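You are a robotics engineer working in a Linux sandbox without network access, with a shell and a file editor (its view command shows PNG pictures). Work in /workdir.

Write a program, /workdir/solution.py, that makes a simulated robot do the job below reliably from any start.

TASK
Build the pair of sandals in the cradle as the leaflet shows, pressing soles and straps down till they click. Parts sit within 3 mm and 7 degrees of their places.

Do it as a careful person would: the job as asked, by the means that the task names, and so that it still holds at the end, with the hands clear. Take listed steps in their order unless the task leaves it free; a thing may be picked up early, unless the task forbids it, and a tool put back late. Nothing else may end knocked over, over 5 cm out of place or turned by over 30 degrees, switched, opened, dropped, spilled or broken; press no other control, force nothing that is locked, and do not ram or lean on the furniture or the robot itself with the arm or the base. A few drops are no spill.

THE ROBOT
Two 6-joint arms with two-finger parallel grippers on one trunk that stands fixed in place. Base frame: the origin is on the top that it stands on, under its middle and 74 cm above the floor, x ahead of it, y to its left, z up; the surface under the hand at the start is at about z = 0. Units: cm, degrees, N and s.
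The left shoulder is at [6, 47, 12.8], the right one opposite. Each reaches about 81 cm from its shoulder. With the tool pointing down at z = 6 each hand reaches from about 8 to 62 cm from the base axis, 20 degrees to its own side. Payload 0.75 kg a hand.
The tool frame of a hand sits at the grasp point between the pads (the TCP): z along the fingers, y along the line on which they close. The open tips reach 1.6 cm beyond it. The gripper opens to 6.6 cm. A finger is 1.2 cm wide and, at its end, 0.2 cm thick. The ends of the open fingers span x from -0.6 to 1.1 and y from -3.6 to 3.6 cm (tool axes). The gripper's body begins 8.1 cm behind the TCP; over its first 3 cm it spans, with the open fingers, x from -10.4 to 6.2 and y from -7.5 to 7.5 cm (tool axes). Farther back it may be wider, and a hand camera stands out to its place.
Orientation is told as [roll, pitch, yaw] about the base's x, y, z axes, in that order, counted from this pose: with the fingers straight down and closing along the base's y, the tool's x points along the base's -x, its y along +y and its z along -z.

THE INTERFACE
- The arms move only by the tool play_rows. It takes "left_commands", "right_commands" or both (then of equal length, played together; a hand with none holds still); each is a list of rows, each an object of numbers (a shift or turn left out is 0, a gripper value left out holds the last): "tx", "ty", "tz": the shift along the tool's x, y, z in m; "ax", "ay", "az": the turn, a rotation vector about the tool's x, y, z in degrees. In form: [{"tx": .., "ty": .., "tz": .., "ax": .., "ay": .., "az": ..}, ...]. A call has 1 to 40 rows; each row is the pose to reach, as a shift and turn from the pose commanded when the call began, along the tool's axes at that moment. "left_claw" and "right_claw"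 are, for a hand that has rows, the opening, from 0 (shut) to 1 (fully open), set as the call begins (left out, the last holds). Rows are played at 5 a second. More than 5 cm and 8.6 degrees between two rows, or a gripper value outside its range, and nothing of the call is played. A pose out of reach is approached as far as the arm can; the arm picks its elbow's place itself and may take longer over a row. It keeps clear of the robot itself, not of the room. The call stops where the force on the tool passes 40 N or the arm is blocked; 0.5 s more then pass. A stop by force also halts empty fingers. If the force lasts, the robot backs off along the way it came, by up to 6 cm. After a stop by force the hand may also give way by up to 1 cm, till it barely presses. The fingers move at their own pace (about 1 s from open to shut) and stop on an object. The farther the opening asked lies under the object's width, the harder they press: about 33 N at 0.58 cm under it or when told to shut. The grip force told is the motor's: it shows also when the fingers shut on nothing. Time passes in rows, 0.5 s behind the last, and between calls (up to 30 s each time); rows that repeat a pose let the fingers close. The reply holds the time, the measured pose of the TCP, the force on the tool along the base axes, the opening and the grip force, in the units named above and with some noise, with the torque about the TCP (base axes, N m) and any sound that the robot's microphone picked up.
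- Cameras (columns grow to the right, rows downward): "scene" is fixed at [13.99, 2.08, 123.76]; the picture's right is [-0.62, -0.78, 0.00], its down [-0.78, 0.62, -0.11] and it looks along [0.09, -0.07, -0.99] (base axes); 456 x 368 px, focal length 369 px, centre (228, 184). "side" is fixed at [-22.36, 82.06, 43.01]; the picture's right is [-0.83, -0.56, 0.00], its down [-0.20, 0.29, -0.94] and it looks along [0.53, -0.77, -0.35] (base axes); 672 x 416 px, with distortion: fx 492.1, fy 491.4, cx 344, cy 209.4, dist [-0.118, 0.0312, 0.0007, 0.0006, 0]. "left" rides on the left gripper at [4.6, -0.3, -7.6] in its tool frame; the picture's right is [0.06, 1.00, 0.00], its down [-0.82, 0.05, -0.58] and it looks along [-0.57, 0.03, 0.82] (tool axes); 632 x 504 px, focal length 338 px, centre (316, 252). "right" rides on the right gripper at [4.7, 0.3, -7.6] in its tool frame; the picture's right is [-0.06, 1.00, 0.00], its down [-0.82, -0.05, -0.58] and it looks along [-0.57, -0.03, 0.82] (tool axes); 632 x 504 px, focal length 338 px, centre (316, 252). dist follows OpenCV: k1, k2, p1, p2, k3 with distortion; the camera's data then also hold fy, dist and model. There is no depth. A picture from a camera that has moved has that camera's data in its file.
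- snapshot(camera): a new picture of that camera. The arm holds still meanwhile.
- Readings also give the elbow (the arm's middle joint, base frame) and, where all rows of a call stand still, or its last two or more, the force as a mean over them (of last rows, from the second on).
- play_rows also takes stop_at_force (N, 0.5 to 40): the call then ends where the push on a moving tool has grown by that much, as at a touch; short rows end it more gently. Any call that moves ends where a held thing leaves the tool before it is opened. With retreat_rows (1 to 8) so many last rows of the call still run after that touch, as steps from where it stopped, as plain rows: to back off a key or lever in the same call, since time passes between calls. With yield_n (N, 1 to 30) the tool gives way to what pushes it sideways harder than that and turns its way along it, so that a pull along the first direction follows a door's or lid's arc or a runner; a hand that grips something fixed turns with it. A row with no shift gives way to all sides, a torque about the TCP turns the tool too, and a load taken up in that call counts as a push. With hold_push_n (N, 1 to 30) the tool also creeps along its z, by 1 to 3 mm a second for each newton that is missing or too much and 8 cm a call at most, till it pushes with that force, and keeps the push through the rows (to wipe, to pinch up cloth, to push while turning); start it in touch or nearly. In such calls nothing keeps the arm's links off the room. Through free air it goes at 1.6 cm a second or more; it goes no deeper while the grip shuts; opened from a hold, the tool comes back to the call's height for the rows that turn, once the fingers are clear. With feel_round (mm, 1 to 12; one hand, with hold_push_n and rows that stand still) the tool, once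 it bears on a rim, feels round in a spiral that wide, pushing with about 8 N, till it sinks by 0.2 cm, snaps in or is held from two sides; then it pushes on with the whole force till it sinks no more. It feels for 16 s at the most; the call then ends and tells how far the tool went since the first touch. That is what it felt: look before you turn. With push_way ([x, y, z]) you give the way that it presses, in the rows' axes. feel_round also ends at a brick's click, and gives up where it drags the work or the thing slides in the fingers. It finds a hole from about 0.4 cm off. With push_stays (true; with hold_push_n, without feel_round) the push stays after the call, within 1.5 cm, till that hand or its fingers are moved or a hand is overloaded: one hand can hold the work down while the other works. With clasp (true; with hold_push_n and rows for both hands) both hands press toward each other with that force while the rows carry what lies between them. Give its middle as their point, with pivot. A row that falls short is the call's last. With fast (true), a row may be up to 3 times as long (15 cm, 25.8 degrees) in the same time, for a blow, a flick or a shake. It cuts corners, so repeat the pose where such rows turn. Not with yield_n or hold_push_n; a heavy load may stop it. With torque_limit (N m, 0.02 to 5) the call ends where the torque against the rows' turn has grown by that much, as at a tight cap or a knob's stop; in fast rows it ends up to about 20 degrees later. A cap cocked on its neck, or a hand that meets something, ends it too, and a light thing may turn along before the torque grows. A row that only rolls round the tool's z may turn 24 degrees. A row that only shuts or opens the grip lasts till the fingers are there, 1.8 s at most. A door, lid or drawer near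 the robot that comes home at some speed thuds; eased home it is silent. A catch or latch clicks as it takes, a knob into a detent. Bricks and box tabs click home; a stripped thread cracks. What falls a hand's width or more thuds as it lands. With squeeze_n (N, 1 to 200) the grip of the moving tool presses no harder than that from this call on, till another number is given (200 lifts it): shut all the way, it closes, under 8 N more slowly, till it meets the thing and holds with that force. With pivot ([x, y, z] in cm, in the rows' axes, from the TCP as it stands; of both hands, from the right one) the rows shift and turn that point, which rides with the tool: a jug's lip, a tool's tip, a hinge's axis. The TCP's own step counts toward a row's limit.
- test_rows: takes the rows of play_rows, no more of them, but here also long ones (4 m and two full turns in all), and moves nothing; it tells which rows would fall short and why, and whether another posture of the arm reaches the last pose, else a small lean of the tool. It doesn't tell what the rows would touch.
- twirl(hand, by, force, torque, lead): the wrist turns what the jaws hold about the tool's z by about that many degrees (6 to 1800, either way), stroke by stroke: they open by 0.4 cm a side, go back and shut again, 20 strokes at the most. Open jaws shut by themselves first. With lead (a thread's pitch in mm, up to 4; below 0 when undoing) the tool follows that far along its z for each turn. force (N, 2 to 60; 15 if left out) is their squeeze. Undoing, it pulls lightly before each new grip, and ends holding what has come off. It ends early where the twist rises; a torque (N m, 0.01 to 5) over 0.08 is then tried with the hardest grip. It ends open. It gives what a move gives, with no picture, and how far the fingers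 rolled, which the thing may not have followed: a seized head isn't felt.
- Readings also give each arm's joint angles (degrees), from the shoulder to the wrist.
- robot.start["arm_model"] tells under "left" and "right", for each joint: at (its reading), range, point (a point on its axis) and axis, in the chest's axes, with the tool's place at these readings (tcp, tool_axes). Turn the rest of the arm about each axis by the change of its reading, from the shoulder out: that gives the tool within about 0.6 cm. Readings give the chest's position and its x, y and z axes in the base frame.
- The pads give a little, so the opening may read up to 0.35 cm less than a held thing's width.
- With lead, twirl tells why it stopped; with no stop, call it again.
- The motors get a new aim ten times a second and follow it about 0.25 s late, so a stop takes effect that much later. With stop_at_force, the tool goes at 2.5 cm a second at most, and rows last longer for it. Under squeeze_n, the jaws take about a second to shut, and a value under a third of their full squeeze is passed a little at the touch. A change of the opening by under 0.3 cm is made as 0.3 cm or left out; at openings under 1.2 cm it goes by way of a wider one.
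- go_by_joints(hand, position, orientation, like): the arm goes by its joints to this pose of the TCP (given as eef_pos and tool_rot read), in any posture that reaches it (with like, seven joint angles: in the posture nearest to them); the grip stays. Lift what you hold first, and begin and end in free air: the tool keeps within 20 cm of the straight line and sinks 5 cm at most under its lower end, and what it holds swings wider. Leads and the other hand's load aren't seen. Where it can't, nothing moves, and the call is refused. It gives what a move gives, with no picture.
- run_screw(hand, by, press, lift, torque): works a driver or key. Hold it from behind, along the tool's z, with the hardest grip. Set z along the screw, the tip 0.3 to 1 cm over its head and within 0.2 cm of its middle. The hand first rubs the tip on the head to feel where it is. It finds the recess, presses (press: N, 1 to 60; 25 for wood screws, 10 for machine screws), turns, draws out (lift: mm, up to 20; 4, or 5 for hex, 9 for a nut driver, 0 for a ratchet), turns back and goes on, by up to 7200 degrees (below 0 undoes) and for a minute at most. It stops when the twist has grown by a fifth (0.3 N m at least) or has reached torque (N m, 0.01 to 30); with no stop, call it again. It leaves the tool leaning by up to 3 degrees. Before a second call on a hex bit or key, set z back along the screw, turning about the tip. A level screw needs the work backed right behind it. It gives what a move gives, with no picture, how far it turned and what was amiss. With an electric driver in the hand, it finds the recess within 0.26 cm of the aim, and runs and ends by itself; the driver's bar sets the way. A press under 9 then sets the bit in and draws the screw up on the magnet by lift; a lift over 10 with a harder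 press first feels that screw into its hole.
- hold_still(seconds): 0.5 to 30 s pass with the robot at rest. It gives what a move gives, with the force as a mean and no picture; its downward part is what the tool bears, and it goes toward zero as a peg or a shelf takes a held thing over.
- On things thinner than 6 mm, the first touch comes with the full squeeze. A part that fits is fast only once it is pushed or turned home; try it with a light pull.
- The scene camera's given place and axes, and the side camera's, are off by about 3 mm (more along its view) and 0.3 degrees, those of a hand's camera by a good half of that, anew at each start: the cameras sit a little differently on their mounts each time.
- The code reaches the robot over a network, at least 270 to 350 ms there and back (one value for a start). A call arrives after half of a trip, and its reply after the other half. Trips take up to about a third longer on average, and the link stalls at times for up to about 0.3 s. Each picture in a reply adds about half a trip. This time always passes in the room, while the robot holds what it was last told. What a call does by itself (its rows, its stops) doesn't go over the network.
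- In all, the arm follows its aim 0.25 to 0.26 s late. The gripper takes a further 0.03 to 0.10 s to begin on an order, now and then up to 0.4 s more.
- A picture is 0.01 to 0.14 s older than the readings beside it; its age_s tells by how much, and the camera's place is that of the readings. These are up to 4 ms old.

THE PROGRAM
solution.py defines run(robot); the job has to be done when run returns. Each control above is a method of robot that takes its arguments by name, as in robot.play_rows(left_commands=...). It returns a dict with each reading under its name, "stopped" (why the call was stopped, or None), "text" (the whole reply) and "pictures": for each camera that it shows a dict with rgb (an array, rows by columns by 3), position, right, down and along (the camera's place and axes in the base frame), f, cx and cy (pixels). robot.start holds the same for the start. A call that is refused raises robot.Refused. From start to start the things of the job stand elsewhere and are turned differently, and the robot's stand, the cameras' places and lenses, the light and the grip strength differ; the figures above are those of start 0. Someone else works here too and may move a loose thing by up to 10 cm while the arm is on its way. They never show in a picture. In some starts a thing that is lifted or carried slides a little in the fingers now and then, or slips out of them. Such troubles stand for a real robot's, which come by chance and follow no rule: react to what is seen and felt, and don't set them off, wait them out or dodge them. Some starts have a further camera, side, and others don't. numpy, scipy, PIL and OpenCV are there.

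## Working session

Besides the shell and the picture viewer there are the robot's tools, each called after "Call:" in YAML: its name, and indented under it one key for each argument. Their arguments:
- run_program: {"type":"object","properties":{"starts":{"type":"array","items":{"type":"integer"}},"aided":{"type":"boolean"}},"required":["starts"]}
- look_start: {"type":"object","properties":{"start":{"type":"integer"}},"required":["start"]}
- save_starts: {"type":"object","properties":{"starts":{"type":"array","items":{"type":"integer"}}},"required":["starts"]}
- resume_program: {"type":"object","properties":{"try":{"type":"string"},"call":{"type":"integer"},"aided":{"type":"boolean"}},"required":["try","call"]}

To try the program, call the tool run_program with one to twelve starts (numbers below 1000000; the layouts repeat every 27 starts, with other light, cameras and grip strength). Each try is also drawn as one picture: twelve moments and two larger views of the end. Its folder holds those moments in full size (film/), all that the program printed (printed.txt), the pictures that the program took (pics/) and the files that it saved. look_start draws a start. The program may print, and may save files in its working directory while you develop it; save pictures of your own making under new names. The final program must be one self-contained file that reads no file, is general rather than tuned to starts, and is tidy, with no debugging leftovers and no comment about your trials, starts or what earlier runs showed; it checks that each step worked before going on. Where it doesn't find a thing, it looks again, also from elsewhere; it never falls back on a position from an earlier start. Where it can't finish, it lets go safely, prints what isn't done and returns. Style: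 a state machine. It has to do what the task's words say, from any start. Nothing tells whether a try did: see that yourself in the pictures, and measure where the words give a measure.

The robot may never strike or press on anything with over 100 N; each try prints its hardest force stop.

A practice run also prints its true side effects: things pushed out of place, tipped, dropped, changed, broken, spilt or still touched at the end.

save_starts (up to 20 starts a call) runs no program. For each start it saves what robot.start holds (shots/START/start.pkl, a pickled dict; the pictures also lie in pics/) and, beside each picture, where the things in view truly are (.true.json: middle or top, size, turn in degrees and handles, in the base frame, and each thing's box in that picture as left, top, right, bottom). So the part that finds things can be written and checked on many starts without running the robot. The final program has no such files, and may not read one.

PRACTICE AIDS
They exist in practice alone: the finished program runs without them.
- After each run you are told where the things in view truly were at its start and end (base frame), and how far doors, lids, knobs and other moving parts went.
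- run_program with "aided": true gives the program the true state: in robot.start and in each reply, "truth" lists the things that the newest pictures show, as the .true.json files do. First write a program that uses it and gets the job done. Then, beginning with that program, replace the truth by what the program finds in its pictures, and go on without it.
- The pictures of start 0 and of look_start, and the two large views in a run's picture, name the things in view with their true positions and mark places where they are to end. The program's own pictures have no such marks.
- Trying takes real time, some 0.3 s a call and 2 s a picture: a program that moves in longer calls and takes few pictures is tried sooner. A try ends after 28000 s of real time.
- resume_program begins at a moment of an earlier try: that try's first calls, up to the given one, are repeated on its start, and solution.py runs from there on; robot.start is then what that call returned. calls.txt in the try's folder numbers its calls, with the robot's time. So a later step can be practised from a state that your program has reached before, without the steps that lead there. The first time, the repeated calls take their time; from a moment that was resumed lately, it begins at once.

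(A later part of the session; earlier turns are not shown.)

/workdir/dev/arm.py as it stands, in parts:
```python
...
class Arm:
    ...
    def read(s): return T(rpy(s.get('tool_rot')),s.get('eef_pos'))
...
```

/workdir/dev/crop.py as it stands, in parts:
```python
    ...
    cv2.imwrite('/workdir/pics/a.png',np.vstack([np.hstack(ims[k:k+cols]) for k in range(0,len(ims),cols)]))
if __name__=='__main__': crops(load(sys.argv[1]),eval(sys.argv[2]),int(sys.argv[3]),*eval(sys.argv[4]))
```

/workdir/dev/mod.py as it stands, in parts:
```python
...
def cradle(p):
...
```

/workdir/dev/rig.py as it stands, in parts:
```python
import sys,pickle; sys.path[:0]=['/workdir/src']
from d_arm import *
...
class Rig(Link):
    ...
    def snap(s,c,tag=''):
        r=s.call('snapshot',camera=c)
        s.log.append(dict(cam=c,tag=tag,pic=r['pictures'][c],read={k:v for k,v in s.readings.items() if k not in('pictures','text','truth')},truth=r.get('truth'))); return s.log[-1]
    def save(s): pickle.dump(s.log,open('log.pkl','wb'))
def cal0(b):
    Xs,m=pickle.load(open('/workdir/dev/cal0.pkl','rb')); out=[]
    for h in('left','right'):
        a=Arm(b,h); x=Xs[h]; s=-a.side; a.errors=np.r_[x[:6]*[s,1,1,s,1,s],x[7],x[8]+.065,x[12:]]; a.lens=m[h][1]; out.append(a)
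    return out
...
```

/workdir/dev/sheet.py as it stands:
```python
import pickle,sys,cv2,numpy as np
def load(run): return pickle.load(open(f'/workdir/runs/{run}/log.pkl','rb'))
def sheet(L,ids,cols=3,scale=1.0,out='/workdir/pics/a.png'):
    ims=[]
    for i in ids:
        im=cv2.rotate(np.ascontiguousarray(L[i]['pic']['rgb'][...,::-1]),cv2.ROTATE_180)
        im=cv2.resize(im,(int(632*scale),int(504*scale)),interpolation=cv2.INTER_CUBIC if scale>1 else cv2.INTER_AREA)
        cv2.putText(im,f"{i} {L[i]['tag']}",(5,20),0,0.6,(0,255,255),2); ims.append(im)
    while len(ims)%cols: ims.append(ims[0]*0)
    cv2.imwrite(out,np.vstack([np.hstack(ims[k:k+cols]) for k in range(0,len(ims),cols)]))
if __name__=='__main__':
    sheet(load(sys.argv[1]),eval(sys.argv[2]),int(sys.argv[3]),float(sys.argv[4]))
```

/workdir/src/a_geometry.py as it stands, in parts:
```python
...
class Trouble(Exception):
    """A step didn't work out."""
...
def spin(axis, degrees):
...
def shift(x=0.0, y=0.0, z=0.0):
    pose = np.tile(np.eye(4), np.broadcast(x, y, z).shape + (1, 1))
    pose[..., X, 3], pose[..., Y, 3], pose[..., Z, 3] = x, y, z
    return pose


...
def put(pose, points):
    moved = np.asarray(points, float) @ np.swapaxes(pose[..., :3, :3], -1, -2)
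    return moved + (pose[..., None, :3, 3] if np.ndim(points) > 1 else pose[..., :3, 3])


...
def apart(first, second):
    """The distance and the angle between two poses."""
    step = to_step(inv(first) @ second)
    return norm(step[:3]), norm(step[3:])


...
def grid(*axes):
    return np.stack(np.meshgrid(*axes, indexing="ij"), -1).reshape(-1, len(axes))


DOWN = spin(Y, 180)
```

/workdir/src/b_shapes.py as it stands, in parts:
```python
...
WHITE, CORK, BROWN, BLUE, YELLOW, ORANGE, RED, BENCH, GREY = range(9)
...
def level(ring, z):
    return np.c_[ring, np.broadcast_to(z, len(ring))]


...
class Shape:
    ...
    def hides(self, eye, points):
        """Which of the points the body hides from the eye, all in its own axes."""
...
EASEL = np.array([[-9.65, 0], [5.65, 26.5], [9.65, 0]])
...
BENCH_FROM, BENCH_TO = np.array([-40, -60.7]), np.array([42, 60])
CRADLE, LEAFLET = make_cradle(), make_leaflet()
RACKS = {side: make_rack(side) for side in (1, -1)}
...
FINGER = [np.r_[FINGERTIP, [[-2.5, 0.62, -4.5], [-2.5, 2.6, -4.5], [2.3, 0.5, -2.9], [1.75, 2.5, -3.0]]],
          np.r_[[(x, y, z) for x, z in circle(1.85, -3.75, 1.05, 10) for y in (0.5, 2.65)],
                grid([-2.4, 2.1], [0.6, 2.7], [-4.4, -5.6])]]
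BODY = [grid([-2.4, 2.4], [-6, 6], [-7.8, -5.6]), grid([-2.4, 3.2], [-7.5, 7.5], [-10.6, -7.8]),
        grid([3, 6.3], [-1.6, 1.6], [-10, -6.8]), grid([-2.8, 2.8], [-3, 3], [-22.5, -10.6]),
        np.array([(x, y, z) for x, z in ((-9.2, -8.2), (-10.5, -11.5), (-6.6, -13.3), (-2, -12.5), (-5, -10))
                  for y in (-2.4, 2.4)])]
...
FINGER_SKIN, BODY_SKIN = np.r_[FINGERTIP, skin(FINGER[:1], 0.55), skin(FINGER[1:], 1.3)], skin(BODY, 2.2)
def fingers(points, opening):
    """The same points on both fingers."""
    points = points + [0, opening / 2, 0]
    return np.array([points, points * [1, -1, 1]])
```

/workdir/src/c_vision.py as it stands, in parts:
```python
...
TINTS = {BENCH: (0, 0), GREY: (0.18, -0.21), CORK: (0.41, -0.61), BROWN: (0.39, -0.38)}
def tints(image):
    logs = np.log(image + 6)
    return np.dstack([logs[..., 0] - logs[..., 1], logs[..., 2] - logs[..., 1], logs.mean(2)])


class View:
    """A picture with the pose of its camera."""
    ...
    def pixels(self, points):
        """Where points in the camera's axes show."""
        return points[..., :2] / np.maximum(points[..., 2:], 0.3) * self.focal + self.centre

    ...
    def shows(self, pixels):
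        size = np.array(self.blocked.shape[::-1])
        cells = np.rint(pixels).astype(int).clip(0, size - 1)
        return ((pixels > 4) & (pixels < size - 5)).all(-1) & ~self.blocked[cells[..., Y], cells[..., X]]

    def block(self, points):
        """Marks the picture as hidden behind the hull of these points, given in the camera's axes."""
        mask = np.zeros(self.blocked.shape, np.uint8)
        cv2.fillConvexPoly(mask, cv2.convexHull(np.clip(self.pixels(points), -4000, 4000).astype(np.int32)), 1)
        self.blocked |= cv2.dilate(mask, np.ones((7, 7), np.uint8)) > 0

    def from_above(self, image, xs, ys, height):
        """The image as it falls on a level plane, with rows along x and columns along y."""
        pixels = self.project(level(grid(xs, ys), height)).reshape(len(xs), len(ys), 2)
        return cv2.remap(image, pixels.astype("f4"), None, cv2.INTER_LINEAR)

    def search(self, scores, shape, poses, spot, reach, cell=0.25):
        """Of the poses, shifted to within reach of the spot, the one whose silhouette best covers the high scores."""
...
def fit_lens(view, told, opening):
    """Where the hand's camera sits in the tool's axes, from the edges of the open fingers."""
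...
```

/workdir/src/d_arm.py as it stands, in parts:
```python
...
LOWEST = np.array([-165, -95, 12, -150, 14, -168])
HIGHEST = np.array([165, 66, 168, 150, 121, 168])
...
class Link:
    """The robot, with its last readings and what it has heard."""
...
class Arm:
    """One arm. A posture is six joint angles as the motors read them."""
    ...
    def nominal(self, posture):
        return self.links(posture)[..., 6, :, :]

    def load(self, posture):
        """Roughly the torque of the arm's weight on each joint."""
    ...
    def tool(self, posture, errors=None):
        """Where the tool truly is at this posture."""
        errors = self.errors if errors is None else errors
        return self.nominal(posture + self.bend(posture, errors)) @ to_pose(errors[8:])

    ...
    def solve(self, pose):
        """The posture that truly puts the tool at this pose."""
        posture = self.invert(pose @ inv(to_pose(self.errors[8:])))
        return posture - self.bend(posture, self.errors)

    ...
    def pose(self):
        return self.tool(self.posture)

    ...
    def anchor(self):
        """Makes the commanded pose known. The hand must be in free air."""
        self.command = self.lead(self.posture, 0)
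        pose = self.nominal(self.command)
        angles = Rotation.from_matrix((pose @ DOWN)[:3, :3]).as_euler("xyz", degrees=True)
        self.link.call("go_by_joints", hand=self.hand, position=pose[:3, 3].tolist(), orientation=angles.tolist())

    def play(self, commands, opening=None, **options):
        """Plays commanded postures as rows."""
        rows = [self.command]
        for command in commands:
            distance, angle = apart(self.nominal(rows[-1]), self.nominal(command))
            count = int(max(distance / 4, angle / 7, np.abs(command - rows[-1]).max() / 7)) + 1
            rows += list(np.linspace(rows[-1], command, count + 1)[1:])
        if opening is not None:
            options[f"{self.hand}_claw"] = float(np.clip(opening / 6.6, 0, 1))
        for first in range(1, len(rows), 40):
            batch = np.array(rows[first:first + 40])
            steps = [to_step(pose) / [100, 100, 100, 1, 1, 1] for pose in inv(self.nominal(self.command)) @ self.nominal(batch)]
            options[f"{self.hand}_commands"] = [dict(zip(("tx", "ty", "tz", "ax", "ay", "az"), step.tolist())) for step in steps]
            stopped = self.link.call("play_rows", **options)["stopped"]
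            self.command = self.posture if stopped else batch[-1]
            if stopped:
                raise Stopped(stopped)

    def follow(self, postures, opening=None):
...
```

View /workdir/pics/a.png

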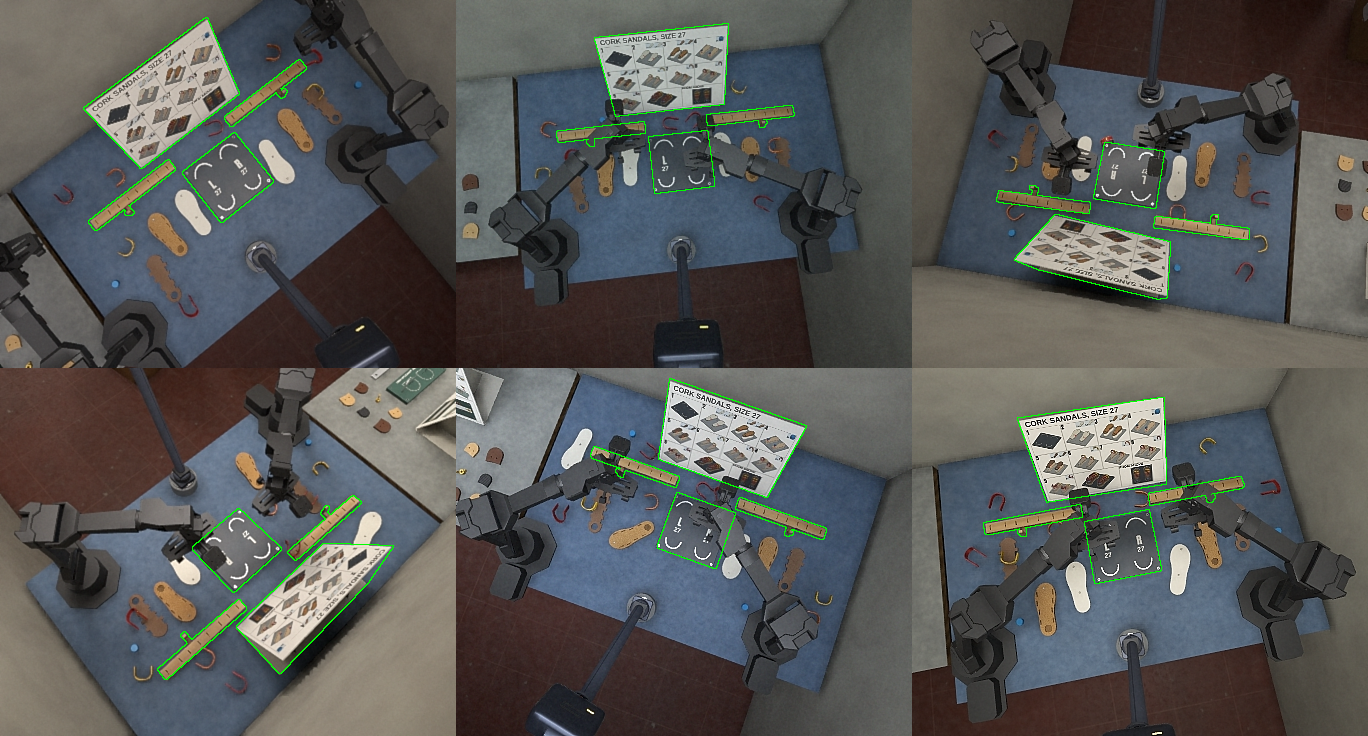

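```bash
cd /workdir; cat > src/e_room.py <<'E'
from c_vision import *
from d_arm import *
# ----------------------------------------------------------------- obstacles

CELL = 0.25
MAP_X, MAP_Y = np.arange(-45, 95, CELL), np.arange(-90, 90, CELL)
MARGINS = (0.25, 0.9, 1.8)
PARK = np.array([0, -35, 110, 0, 105, 0.0])
UPPER_ARM, FOREARM = grid([-3.5], [-4, 4], [22, 33.5]), grid([-4, 5, 14, 23, 32], [-4, 4], [-3.5, 3.5])
# Changes of shoulder and elbow that lift the hand or draw it in, for the way round an obstacle.
DETOURS = [np.array([0, lift, bend, 0, 0, 0]) for lift, bend in
           ((0, 0), (-4, 0), (-8, 2), (-12, 14), (-15, 2), (-26, 30), (-26, 10), (-42, 44), (-42, 15))]


@dataclass(eq=False)
class Thing:
    name: str
    shape: Shape
    pose: np.ndarray = None


def room_heights(cradle, leaflet):
    """The heights of the walls, the leaflet, the next table and the robot's stand, cell by cell."""
    cells = level(grid(MAP_X, MAP_Y), 0)
    x, y = cells[:, X], cells[:, Y]
    on_bench, on_leaflet = put(inv(cradle.pose), cells), put(inv(leaflet.pose), cells)
    to_arm = np.hypot(x - 6, np.abs(y) - 47)
    heights = np.max([100 * ((on_bench[:, X] > BENCH_TO[X]) | (on_bench[:, Y] < BENCH_FROM[Y])),
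                      3 * (on_bench[:, Y] > BENCH_TO[Y] + 2), 30 * (on_bench[:, Y] > BENCH_TO[Y] + 12),
                      np.interp(on_leaflet[:, X], *EASEL.T) * (np.abs(on_leaflet[:, Y]) < 21),
                      16 * (np.hypot(x, y) < 5.5), 100 * ((x < 3.5) & (np.abs(y) < 3.5)),
                      5 * (to_arm < 11), 17 * (to_arm < 8), 12 * ((x < 6) & (np.abs(np.abs(y) - 47) < 8))], 0)
    return heights.reshape(len(MAP_X), len(MAP_Y)).astype("f4")


def cells_of(points):
    rows = np.rint((points[..., X] - MAP_X[0]) / CELL).astype(int).clip(0, len(MAP_X) - 1)
    return rows, np.rint((points[..., Y] - MAP_Y[0]) / CELL).astype(int).clip(0, len(MAP_Y) - 1)


def widen(heights, margin):
    size = 2 * round(margin / CELL) + 1
    wide = cv2.dilate(heights, cv2.getStructuringElement(cv2.MORPH_ELLIPSE if size < 20 else cv2.MORPH_RECT, (size, size)))
    return wide + margin * (wide > 0)


class Obstacles:
    """What one arm has to keep clear of while the other is parked."""

    def __init__(self, arm, room, things, floor=0.0, doubt=0.0):
        heights = np.maximum(room, floor)
        heights[np.ix_(MAP_X < 35, np.abs(MAP_Y + 47 * arm.side) < 10)] = 100
        for thing in things:
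            points = put(thing.pose, thing.shape.cloud)
            np.maximum.at(heights, cells_of(points), points[:, Z])
        self.arm, self.maps = arm, [widen(widen(heights, doubt), margin) for margin in MARGINS]

    def touches(self, points, margin):
        return (points[..., Z] < self.maps[margin][cells_of(points)]).any(-1)

    def crowding(self, postures, opening, cargo=np.zeros((0, 3))):
        """For each posture: 0 where the arm has room, more where it is tight and infinite where it would hit or can't go."""
        cost = np.full(len(postures), np.inf)
        k = np.flatnonzero(((postures > LOWEST) & (postures < HIGHEST)).all(-1))
        links, tools = self.arm.links(postures[k]), self.arm.tool(postures[k])
        tips, body = put(tools, np.concatenate([*fingers(FINGER_SKIN, opening), cargo])), put(tools, BODY_SKIN)
        bulk = np.concatenate([body, put(links[:, 1], UPPER_ARM), put(links[:, 2], FOREARM)], 1)
        hit = self.touches(tips, 0) | self.touches(bulk, 1) | (bulk[..., Z].min(-1) < 1)
        for link, axis, radius in ((1, Z, 6), (2, X, 3.5)):
            local = put(inv(links[:, link]) @ tools, BODY_SKIN[BODY_SKIN[:, Z] > -14])
            local[..., axis] -= local[..., axis].clip(0, 30)
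            hit |= norm(local, axis=-1).min(-1) < radius
        tight = 1.0 * self.touches(tips, 1) + 0.3 * self.touches(tips, 2) + self.touches(bulk, 2)
        cost[k] = np.where(hit, np.inf, tight)
        return cost

    def route(self, start, goal, opening, cargo=np.zeros((0, 3))):
        """Postures that lead from start to goal, as low and as directly as there is room for."""
        best, chosen = np.inf, None
        pairs = sorted(itertools.product(DETOURS, DETOURS), key=lambda pair: -sum(pair)[1] - min(pair[0][1], pair[1][1]))
        for rank, (leave, arrive) in enumerate(pairs):
            if best <= 0.05 * rank:
                break
            stops = [start, (start + leave).clip(LOWEST + 1, HIGHEST - 1), (goal + arrive).clip(LOWEST + 1, HIGHEST - 1), goal]
            path = np.concatenate([np.linspace(a, b, int(np.abs((b - a) * [1, 1, 0.8, 0.4, 0.4, 0.25]).max() / 1.2) + 2)[1:]
                                   for a, b in zip(stops, stops[1:])])
            costs = self.crowding(path, opening, cargo)
            leaving = (np.cumsum(np.isfinite(costs)) == 0) & (np.arange(len(path)) < 4)
            cost = np.where(leaving, 3, costs).sum() + 0.05 * rank
            if cost < best:
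                best, chosen = cost, np.array(stops[1:])
        if chosen is None:
            raise Trouble(f"the {self.arm.hand} arm finds no free way")
        return chosen
E
cat > src/f_sight.py <<'E'
from e_room import *
# ------------------------------------------------------------------ the bench


def aimed(lens, target, distance, heading, slant, roll):
    """Tool poses whose camera looks at the target; slant counts from straight down."""
    camera = shift(*target) @ spin(Z, heading) @ spin(Y, -slant) @ spin(Z, roll + 90) @ DOWN @ shift(z=-distance)
    return camera @ inv(lens)


def spread(postures, count):
    """So many of the postures, as unlike one another as can be."""
    scaled = postures / [10, 20, 30, 30, 25, 50]
    chosen = [norm(scaled - np.median(scaled, 0), axis=1).argmin()]
    while len(chosen) < count:
        chosen.append(norm(scaled[:, None] - scaled[chosen], axis=2).min(1).argmax())
    return postures[chosen]


def tour(start, postures):
    left = list(postures)
    while left:
        start = left.pop(np.argmin([np.abs((posture - start) * [2, 1, 1, 0.6, 0.6, 0.5]).max() for posture in left]))
        yield start
E
cat > dev/collect.py <<'E'
import sys,pickle,time; sys.path[:0]=['/workdir/src','/workdir/dev']
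from f_sight import *
from rig import Rig
def paints(v):
    f=tints(v.image); r=v.from_above(f,np.arange(5,65,.5),np.arange(-55,45,.5),0).reshape(-1,3); b=r[:,1]-r[:,0]; B=np.median(r[b>np.percentile(b,90)-.15],0)
    f=f-B; K=list(TINTS); lab=np.array(K)[np.argmin([((f[...,:2]-TINTS[k])**2).sum(2) for k in K],0)]
    lab[(lab==GREY)&(f[...,2]>.42)]=WHITE; return lab
def furniture(v):
    lab=paints(v); sc=lambda *p:(np.isin(lab,p)*1.-(lab==BENCH)).astype('f4')
    c=v.search(sc(GREY),CRADLE,spin(Z,np.arange(-12,13,2.)),np.array([32,0]),24,.4)[0][2]; T=[Thing('cradle',CRADLE,c)]
    for sd in(1,-1): T.append(Thing('rack',RACKS[sd],v.search(sc(CORK),RACKS[sd],spin(Z,np.arange(-30,31,2.)),c[:2,3]+[15,28*sd],14,.4)[0][2]))
    spot=c[:2,3]+[28,0]
    for reach in(16,3):
        l=v.search((lab==WHITE).astype('f4')*2-1+(lab!=BENCH)*(lab!=WHITE)*np.float32(.7),LEAFLET,spin(Z,np.arange(-30,31,2.)),spot,reach,.5)[0][2]; spot=l[:2,3]
    return T+[Thing('leaflet',LEAFLET,l)]
def calib_views(arm,T,obs):
    g=grid([22,32],np.arange(-180,180,30),[0,18,36],np.arange(-90,91,45))
    out=[]
    for thing,n in((T[0],6),(T[1 if arm.side>0 else 2],3)):
        q=arm.solve(aimed(arm.lens,thing.pose[:3,3],*g.T)); q=q[(q[:,4]>35)&(np.abs(q[:,3])<80)&(np.abs(q[:,5])<140)]; q=q[obs.crowding(q,6.6)==0]
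        out+=list(spread(q,n))
    return out
def hand_mask(arm,v,opening):
    for p in [*BODY,*[f for piece in FINGER for f in fingers(piece,opening)]]:
        c=put(inv(arm.lens),p)
        if c[:,2].min()>.5: v.block(c)
def cover(arm,v,obs,spots,need,leaflet):
    g=grid([14,22,30,38,46,54],np.arange(-110,111,12),[0,20],[-40,0,40])
    R=spin(Z,g[:,1]); tool=shift(*arm.shoulder[:2],24)@R@shift(g[:,0])@spin(Y,g[:,2])@spin(Z,g[:,3])@DOWN
    q=arm.solve(tool); q=q[obs.crowding(q,6.6)==0]; C=arm.tool(q)@arm.lens; seen=[]
    for c in C:
        p=put(inv(c),spots); px=v.pixels(p); ok=v.shows(px)&(np.abs(px-v.centre)<[270,215]).all(1)&(norm(p,axis=1)<44)
        ok[ok]=~leaflet.shape.hides(put(inv(leaflet.pose),c[:3,3]),put(inv(leaflet.pose),spots[ok])); seen.append(ok)
    seen=np.array(seen); out=[]; cnt=np.zeros(len(spots))
    while True:
        gain=seen@np.where(cnt==0,1,np.where(cnt<need,.4,0))
        for k in out: gain[norm(C[:,:3,3]-C[k,:3,3],axis=1)<7]=0
        if gain.max()<3: break
        out.append(gain.argmax()); cnt+=seen[out[-1]]
    return q[out],cnt
def bench_spots(T,room):
    s=put(T[0].pose,level(grid(np.arange(BENCH_FROM[0]+5,BENCH_TO[0],3.),np.arange(BENCH_FROM[1]+1,BENCH_TO[1],3.)),0))
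    return s[(widen(room,1)[cells_of(s)]==0)&(s[:,0]>-2)]
def run(robot):
    b=Rig(robot); arms=[Arm(b,'left'),Arm(b,'right')]; V={}
    try:
        for a in arms:
            v=View(robot.start['pictures'][a.hand]); a.told=inv(a.nominal(a.posture))@v.camera; a.lens,ok=fit_lens(v,a.told,6.6); hand_mask(a,v,6.6); V[a.hand]=v
            b.log.append(dict(cam=a.hand,tag='start',pic=robot.start['pictures'][a.hand],told=a.told,lens=a.lens))
        for a in arms: a.anchor(); a.follow([PARK])
        T=furniture(View(b.snap('scene','scene')['pic'])); room=room_heights(T[0],T[3]); S=bench_spots(T,room)
        for a in arms:
            obs=Obstacles(a,room,[],5,3); q=calib_views(a,T,obs); q2,cnt=cover(a,V[a.hand],obs,S[(S[:,1]-T[0].pose[1,3])*a.side>0],2,T[3])
            print(a.hand,len(q2),np.bincount(cnt.astype(int)))
            for tag,qs in(('cal',q),('survey',q2)):
                for p in tour(a.posture,qs): a.follow(obs.route(a.posture,p,6.6)); b.snap(a.hand,tag)
            a.follow(obs.route(a.posture,PARK,6.6))
    finally: b.save()
if __name__=='__main__':
    np.set_printoptions(precision=0,suppress=True,linewidth=200)
    st=pickle.load(open('/workdir/shots/0/start.pkl','rb'))
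    class R: start=st
    b=Link(R); t0=time.time(); T=furniture(View(st['pictures']['scene'])); room=room_heights(T[0],T[3]); S=bench_spots(T,room)
    for h in('left','right'):
        a=Arm(b,h); v=View(st['pictures'][h]); a.told=inv(a.nominal(a.posture))@v.camera; a.lens,ok=fit_lens(v,a.told,6.6); hand_mask(a,v,6.6)
        obs=Obstacles(a,room,[],5,3); print(time.time()-t0); q=calib_views(a,T,obs); print(np.c_[np.array(q),a.tool(np.array(q))[:,:3,3]],time.time()-t0)
        q2,cnt=cover(a,v,obs,S[(S[:,1]-T[0].pose[1,3])*a.side>0],2,T[3]); print(np.c_[q2,a.tool(q2)[:,:3,3]],np.bincount(cnt.astype(int)),time.time()-t0)
        p0=PARK
        for p in [*tour(PARK,q),*tour(PARK,q2),PARK]: r=obs.route(p0,p,6.6); print((r[0]-p0)[1:3],(r[1]-p)[1:3],end=';'); p0=p
        print(time.time()-t0, v.blocked.mean())
E
python3 dev/collect.py
```

```text
0.28850817680358887
[[ -60.   37.   60.  -33.   67. -108.   27.   -9.   13.]
 [ -79.   41.   35.   31.   88.  123.   27.   -8.   23.]
 [ -42.   11.  106.  -73.   66.  -39.   26.    5.   19.]
 [ -66.   14.   82.   11.   46.  137.   31.   -2.   22.]
 [ -49.   53.   20.  -52.  111.  -74.   30.   -2.   22.]
 [ -57.    7.   98.  -47.   36. -115.   27.   -1.   22.]
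 [ -23.   26.   79.  -32.   89.  -60.   41.   20.   13.]
 [ -81.   -7.  133.   79.   72.   60.   29.   21.   19.]
 [ -52.   39.   41.   39.  108.  116.   46.   15.   22.]] 0.30327796936035156
[[-26. -26. 113.  -0.  93.  40.  26.  37.  24.]
 [-62.   4.  83.  -0.  93.  40.  24.  13.  24.]
 [-14.   4.  83.  -0.  93.  40.  43.  38.  24.]
 [-62. -13. 104.   0. 109.   0.  16.  28.  24.]
 [-14.  21.  58.  -0. 100.  40.  51.  36.  24.]
 [-74.   4.  83.  -0.  93.  40.  16.  10.  24.]
 [-50.  21.  58.   0. 100.   0.  36.  12.  24.]
 [-26. -42. 122.  -0.  99.  40.  19.  41.  24.]
 [ -2.   4.  83.  -0.  93.  40.  44.  46.  24.]
 [-74.  21.  58.  -0. 100.  40.  19.   3.  24.]
 [-26.   2.  88.  -0. 110. -40.  33.  34.  24.]
 [-38.  21.  58.  -0. 100.  40.  42.  19.  24.]
 [-86. -13. 104.   0. 109. -40.   8.  25.  24.]] [  0  13  74 147  98  26   7   2] 0.3523404598236084
[0. 0.] [0. 0.];[0. 0.] [0. 0.];[0. 0.] [0. 0.];[0. 0.] [0. 0.];[0. 0.] [0. 0.];[0. 0.] [0. 0.];[0. 0.] [0. 0.];[0. 0.] [0. 0.];[0. 0.] [0. 0.];[0. 0.] [0. 0.];[0. 0.] [0. 0.];[0. 0.] [0. 0.];[0. 0.] [0. 0.];[0. 0.] [0. 0.];[0. 0.] [0. 0.];[0. 0.] [0. 0.];[0. 0.] [0. 0.];[0. 0.] [0. 0.];[0. 0.] [0. 0.];[-8.  2.] [-4.  0.];Traceback (most recent call last):
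  File "/workdir/dev/collect.py", line 69, in <module>
    for p in [*tour(PARK,q),*tour(PARK,q2),PARK]: r=obs.route(p0,p,6.6); print((r[0]-p0)[1:3],(r[1]-p)[1:3],end=';'); p0=p
                                                    ~~~~~~~~~^^^^^^^^^^
  File "/workdir/src/e_room.py", line 93, in route
    raise Trouble(f"the {self.arm.hand} arm finds no free way")
a_geometry.Trouble: the left arm finds no free way
```

```bash
cd /workdir; cat > /tmp/t.py <<'E'
exec(open('/workdir/dev/collect.py').read().split("if __name__")[0])
np.set_printoptions(precision=1,suppress=True,linewidth=200)
st=pickle.load(open('/workdir/shots/0/start.pkl','rb'))
class R: start=st
b=Link(R); T=furniture(View(st['pictures']['scene'])); room=room_heights(T[0],T[3]); S=bench_spots(T,room)
h='left'; a=Arm(b,h); v=View(st['pictures'][h]); a.told=inv(a.nominal(a.posture))@v.camera; a.lens,ok=fit_lens(v,a.told,6.6); hand_mask(a,v,6.6)
obs=Obstacles(a,room,[],5,3)
q2,cnt=cover(a,v,obs,S[(S[:,1]-T[0].pose[1,3])*a.side>0],2,T[3]); p0=PARK
for p in tour(PARK,q2):
    try: obs.route(p0,p,6.6)
    except Trouble: print(p0,p,obs.crowding(np.linspace(p0,p,20),6.6))
    p0=p
import PIL.Image as I; I.fromarray((v.image*(1-.6*v.blocked[...,None]*[0,1,1])).astype('u1')[::-1,::-1]).save('/workdir/pics/a.png') if 0 else None
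im=v.image.copy(); im[v.blocked]=im[v.blocked]*[1,.5,.5]+[60,0,0]; cv2.imwrite('/workdir/pics/a.png',im[::-1,::-1,::-1])
E
python3 /tmp/t.py
```

```text
[-86.  -13.5 104.3   0.  108.8 -40. ] [-26.  -42.  122.3  -0.   99.3  40. ] [ 0.  0.  0.  0.  0.  0.  0.  1.  1. inf inf inf inf inf inf  1.  1.  0.  0.  0.][ WARN:0@1.007] global loadsave.cpp:1063 imwrite_ Unsupported depth image for selected encoder is fallbacked to CV_8U.
```

View /workdir/pics/a.png

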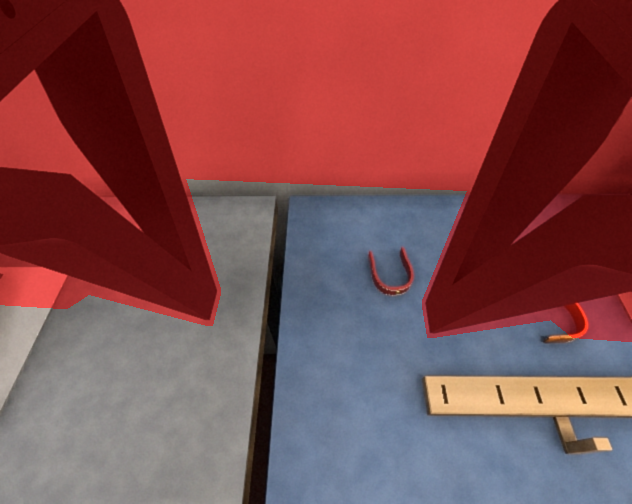

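```bash
cd /workdir; python3 - <<'E'
p='src/e_room.py'; s=open(p).read()
s=s.replace("((0, 0), (-4, 0), (-8, 2), (-12, 14), (-15, 2), (-26, 30), (-26, 10), (-42, 44), (-42, 15))]","((0, 0), (-4, 0), (-8, 2), (-12, 14), (-15, 2), (4, -14), (-26, 30), (-26, 10), (12, -30), (-42, 44), (-42, 15))]")
s=s.replace("""        pairs = sorted(itertools.product(DETOURS, DETOURS), key=lambda pair: -sum(pair)[1] - min(pair[0][1], pair[1][1]))
        for rank, (leave, arrive) in enumerate(pairs):
""","""        for rank, (i, j) in enumerate(sorted(np.ndindex(len(DETOURS), len(DETOURS)), key=lambda pair: sum(pair) + max(pair))):
""")
s=s.replace("stops = [start, (start + leave).clip(LOWEST + 1, HIGHEST - 1), (goal + arrive).clip(LOWEST + 1, HIGHEST - 1), goal]","stops = [start, *np.clip([start + DETOURS[i], goal + DETOURS[j]], LOWEST + 1, HIGHEST - 1), goal]")
open(p,'w').write(s)
p='dev/collect.py'; s=open(p).read()
s=s.replace("[*BODY,*[f for piece in FINGER for f in fingers(piece,opening)]]","[f for piece in FINGER for f in fingers(piece,opening)]")
s=s.replace("norm(p,axis=1)<44","norm(p,axis=1)<48")
open(p,'w').write(s)
E
python3 dev/collect.py; cat > solution.py <<'E'
import sys; sys.path.insert(0,'/workdir/dev')
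from collect import run
E
```

```text
0.37430906295776367
[[ -60.   37.   60.  -33.   67. -108.   27.   -9.   13.]
 [ -79.   41.   35.   31.   88.  123.   27.   -8.   23.]
 [ -42.   11.  106.  -73.   66.  -39.   26.    5.   19.]
 [ -66.   14.   82.   11.   46.  137.   31.   -2.   22.]
 [ -49.   53.   20.  -52.  111.  -74.   30.   -2.   22.]
 [ -57.    7.   98.  -47.   36. -115.   27.   -1.   22.]
 [ -23.   26.   79.  -32.   89.  -60.   41.   20.   13.]
 [ -81.   -7.  133.   79.   72.   60.   29.   21.   19.]
 [ -52.   39.   41.   39.  108.  116.   46.   15.   22.]] 0.38982343673706055
[[-74.   2.  88.   0. 110. -40.  14.  18.  24.]
 [-14.   2.  88.   0. 110.   0.  35.  40.  24.]
 [-50.   2.  88.   0. 110.  40.  25.  24.  24.]
 [-14.  18.  65.   0. 116.   0.  43.  38.  24.]
 [-86. -13. 104.   0. 109.  -0.   8.  25.  24.]
 [-38.  21.  58.  -0. 100.  40.  42.  19.  24.]
 [-14. -13. 104.   0. 109.   0.  27.  42.  24.]
 [-62.   4.  83.  -0.  93.  40.  24.  13.  24.]
 [-50.  18.  65.  -0. 116.  40.  30.  18.  24.]] [  1  12  86 122  95  44   7] 0.4446394443511963
[0. 0.] [0. 0.];[0. 0.] [0. 0.];[0. 0.] [0. 0.];[0. 0.] [0. 0.];[0. 0.] [0. 0.];[0. 0.] [0. 0.];[0. 0.] [0. 0.];[0. 0.] [0. 0.];[0. 0.] [0. 0.];[0. 0.] [0. 0.];[0. 0.] [0. 0.];[0. 0.] [0. 0.];[0. 0.] [0. 0.];[0. 0.] [0. 0.];[0. 0.] [0. 0.];[0. 0.] [0. 0.];[0. 0.] [0. 0.];[0. 0.] [0. 0.];[0. 0.] [0. 0.];0.4909851551055908 0.33287497488446854
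0.5317196846008301
[[  48.   21.   85.   35.   83.   67.   26.   -8.   13.]
 [  88.   -7.  112.  -50.   54. -122.   20.   -8.   22.]
 [  77.   51.   41.  -39.  120.  -76.   27.   -4.   13.]
 [  18.   -3.  123.   74.   65.   90.   34.  -19.   19.]
 [  22.   23.   86.   53.  110.   24.   33.  -20.   19.]
 [  47.   -4.  129.   67.   36.   64.   25.  -11.   13.]
 [   4.   18.   90.   26.   96.   42.   41.  -36.   13.]
 [  71.  -23.  143.  -74.   65.  -97.   30.  -29.   19.]
 [ -38.  -27.  145.   75.   63.   92.   35.  -48.   19.]] 0.5525393486022949
[[ 22.   2.  88.   0. 110.  40.  34. -36.  24.]
 [ 70. -13. 104.  -0. 109.  40.  14. -26.  24.]
 [ -2.   2.  88.   0. 110.   0.  36. -48.  24.]
 [ 46. -29. 117.  -0. 111. -40.  16. -37.  24.]
 [ -2. -13. 104.  -0. 109.  40.  28. -48.  24.]
 [ 58.   2.  88.  -0. 110.  40.  22. -22.  24.]
 [ -2.  18.  65.   0. 116.   0.  44. -48.  24.]
 [106. -13. 104.  -0. 109.  40.  -0. -26.  24.]
 [-26. -42. 122.  -0.  99.  40.  19. -53.  24.]] [  0   9  86 135  77  20  14   5] 0.6055254936218262
[0. 0.] [0. 0.];[0. 0.] [0. 0.];[-4.  0.] [-8.  2.];[0. 0.] [0. 0.];[0. 0.] [0. 0.];[-4.  0.] [-4.  0.];[-42.  44.] [0. 0.];[0. 0.] [0. 0.];[ 12. -30.] [-4.  0.];[0. 0.] [0. 0.];[0. 0.] [0. 0.];[0. 0.] [0. 0.];[0. 0.] [0. 0.];[0. 0.] [0. 0.];[0. 0.] [0. 0.];[0. 0.] [0. 0.];[0. 0.] [0. 0.];[0. 0.] [0. 0.];[0. 0.] [0. 0.];1.17850661277771 0.32353827606992164
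```

Call:
run_program:
  starts: [3]
  aided: true

```text
start 3: the program crashed; ended at 9 s after 6 calls; force stops 0; side effects: none; picture: runs/016_start3/film.png
truly, at the start (base frame, cm): left outsole middle [22.2, 12.9, 0.8], turned 5.0 degrees; heel cushion middle [20.2, 49.0, 0.8], turned -8.0 degrees; right outsole middle [46.1, -6.4, 0.8], turned -89.0 degrees; heel cushion middle [41.6, -58.5, 0.8], turned 58.0 degrees; left cork midsole middle [28.7, 22.8, 0.9], turned -4.0 degrees; left footbed middle [30.7, 34.6, 0.4], turned 0.0 degrees; heel strap middle [42.9, 33.4, 1.6], turned -173.0 degrees; ankle strap middle [26.1, 32.0, 1.4], turned -90.0 degrees; middle strap middle [40.1, 12.8, 2.4], turned 170.0 degrees; toe strap middle [55.0, 28.4, 0.8], turned -42.0 degrees; right cork midsole middle [28.4, -22.4, 0.9], turned 5.0 degrees; right footbed middle [29.6, -38.6, 0.4], turned 7.0 degrees; heel strap middle [56.8, -30.2, 0.9], turned -84.0 degrees; ankle strap middle [38.4, -51.3, 0.8], turned 131.0 degrees; middle strap middle [50.5, -45.3, 2.4], turned 11.0 degrees; toe strap middle [22.3, -43.4, 1.2], turned -118.0 degrees
truly, at the end (base frame, cm): left outsole middle [22.2, 12.9, 0.8], turned 5.0 degrees; heel cushion middle [20.2, 49.0, 0.8], turned -8.0 degrees; right outsole middle [46.1, -6.4, 0.8], turned -89.0 degrees; heel cushion middle [41.6, -58.5, 0.8], turned 58.0 degrees; left cork midsole middle [28.7, 22.8, 0.9], turned -4.0 degrees; left footbed middle [30.7, 34.6, 0.4], turned 0.0 degrees; heel strap middle [42.9, 33.4, 1.6], turned -173.0 degrees; ankle strap middle [26.1, 32.0, 1.4], turned -90.0 degrees; middle strap middle [40.1, 12.8, 2.4], turned 170.0 degrees; toe strap middle [55.0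, 28.4, 0.8], turned -42.0 degrees; right cork midsole middle [28.4, -22.4, 0.9], turned 5.0 degrees; right footbed middle [29.6, -38.6, 0.4], turned 7.0 degrees; heel strap middle [56.8, -30.2, 0.9], turned -84.0 degrees; ankle strap middle [38.4, -51.3, 0.8], turned 131.0 degrees; middle strap middle [50.5, -45.3, 2.4], turned 11.0 degrees; toe strap middle [22.3, -43.4, 1.2], turned -118.0 degrees
left 10 [  0  12  84 158 111  33  11   2]
Traceback (most recent call last):
  File "/workdir/dev/collect.py", line 56, in run
    for p in tour(a.posture,qs): a.follow(obs.route(a.posture,p,6.6)); b.snap(a.hand,tag)
                                 ~~~~~~~~^^^^^^^^^^^^^^^^^^^^^^^^^^^^
  File "/workdir/src/d_arm.py", line 149, in follow
    self.play(commands, opening)
    ~~~~~~~~~^^^^^^^^^^^^^^^^^^^
  File "/workdir/src/d_arm.py", line 135, in play
    stopped = self.link.call("play_rows", **options)["stopped"]
              ~~~~~~~~~~~~~~^^^^^^^^^^^^^^^^^^^^^^^^
  File "/workdir/dev/rig.py", line 8, in call
    r=super().call(c,**k); s.n+=1
  File "/workdir/src/d_arm.py", line 21, in call
    raise Trouble(f"{control} was refused: {refusal}") from None
a_geometry.Trouble: play_rows was refused: row 17 steps farther than a row can; nothing moved
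```

```bash
cd /workdir; python3 - <<'E'
p='src/d_arm.py'; s=open(p).read()
s=s.replace("""            distance, angle = apart(self.nominal(rows[-1]), self.nominal(command))
            count = int(max(distance / 4, angle / 7, np.abs(command - rows[-1]).max() / 7)) + 1
""","""            poses = self.nominal(np.linspace(rows[-1], command, 7))
            distance, angle = 6 * np.max([apart(*pair) for pair in zip(poses, poses[1:])], 0)
            count = int(max(distance / 4, angle / 6.5, np.abs(command - rows[-1]).max() / 7)) + 1
""")
s=s.replace("""        for first in range(1, len(rows), 40):
            batch = np.array(rows[first:first + 40])""","""        for first in range(1, len(rows), 18):
            batch = np.array(rows[first:first + 18])""")
open(p,'w').write(s)
E
```

```text
(no output)
```

Call:
run_program:
  starts: [3]
  aided: true

```text
start 3: the program ran to its end; ended at 182 s after 95 calls; force stops 0; side effects: none; picture: runs/017_start3/film.png
truly, at the start (base frame, cm): left outsole middle [22.2, 12.9, 0.8], turned 5.0 degrees; heel cushion middle [20.2, 49.0, 0.8], turned -8.0 degrees; right outsole middle [46.1, -6.4, 0.8], turned -89.0 degrees; heel cushion middle [41.6, -58.5, 0.8], turned 58.0 degrees; left cork midsole middle [28.7, 22.8, 0.9], turned -4.0 degrees; left footbed middle [30.7, 34.6, 0.4], turned 0.0 degrees; heel strap middle [42.9, 33.4, 1.6], turned -173.0 degrees; ankle strap middle [26.1, 32.0, 1.4], turned -90.0 degrees; middle strap middle [40.1, 12.8, 2.4], turned 170.0 degrees; toe strap middle [55.0, 28.4, 0.8], turned -42.0 degrees; right cork midsole middle [28.4, -22.4, 0.9], turned 5.0 degrees; right footbed middle [29.6, -38.6, 0.4], turned 7.0 degrees; heel strap middle [56.8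, -30.2, 0.9], turned -84.0 degrees; ankle strap middle [38.4, -51.3, 0.8], turned 131.0 degrees; middle strap middle [50.5, -45.3, 2.4], turned 11.0 degrees; toe strap middle [22.3, -43.4, 1.2], turned -118.0 degrees
truly, at the end (base frame, cm): left outsole middle [22.2, 12.9, 0.8], turned 5.0 degrees; heel cushion middle [20.2, 49.0, 0.8], turned -8.0 degrees; right outsole middle [46.1, -6.4, 0.8], turned -89.0 degrees; heel cushion middle [41.6, -58.5, 0.8], turned 58.0 degrees; left cork midsole middle [28.7, 22.8, 0.9], turned -4.0 degrees; left footbed middle [30.7, 34.6, 0.4], turned 0.0 degrees; heel strap middle [42.9, 33.4, 1.6], turned -173.0 degrees; ankle strap middle [26.1, 32.0, 1.4], turned -90.0 degrees; middle strap middle [40.1, 12.8, 2.4], turned 170.0 degrees; toe strap middle [55.0, 28.4, 0.8], turned -42.0 degrees; right cork midsole middle [28.4, -22.4, 0.9], turned 5.0 degrees; right footbed middle [29.6, -38.6, 0.4], turned 7.0 degrees; heel strap middle [56.8, -30.2, 0.9], turned -84.0 degrees; ankle strap middle [38.4, -51.3, 0.8], turned 131.0 degrees; middle strap middle [50.5, -45.3, 2.4], turned 11.0 degrees; toe strap middle [22.3, -43.4, 1.2], turned -118.0 degrees
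left 10 [  0  12  84 158 111  33  11   2]
right 11 [  1  13  96 159  95  46  11   1]
```

```bash
cd /workdir; python3 dev/sheet.py 017_start3 "list(range(3,22))+[30]" 5 0.45; python3 - <<'E'
import pickle
L=pickle.load(open('/workdir/runs/017_start3/log.pkl','rb'))
print(len(L), L[5]['truth'][:1], L[5]['pic'].keys())
E
ls runs/017_start3 | head; du -sh runs/017_start3; df -h /workdir | tail -1
```

```text
42 [{'name': 'left outsole', 'centre': [22.2, 12.9, 0.8], 'size': [17.2, 6.8, 1.6], 'yaw': 5.0, 'tilt': 0, 'foot_top_z': [0.0, 1.6]}] dict_keys(['position', 'right', 'down', 'along', 'f', 'cx', 'cy', 'age_s', 'rgb'])
calls.txt
film
film.png
log.pkl
pics
printed.txt
solution.py
59M	runs/017_start3
/dev/vda        252G  2.0G   80G   3% /
```

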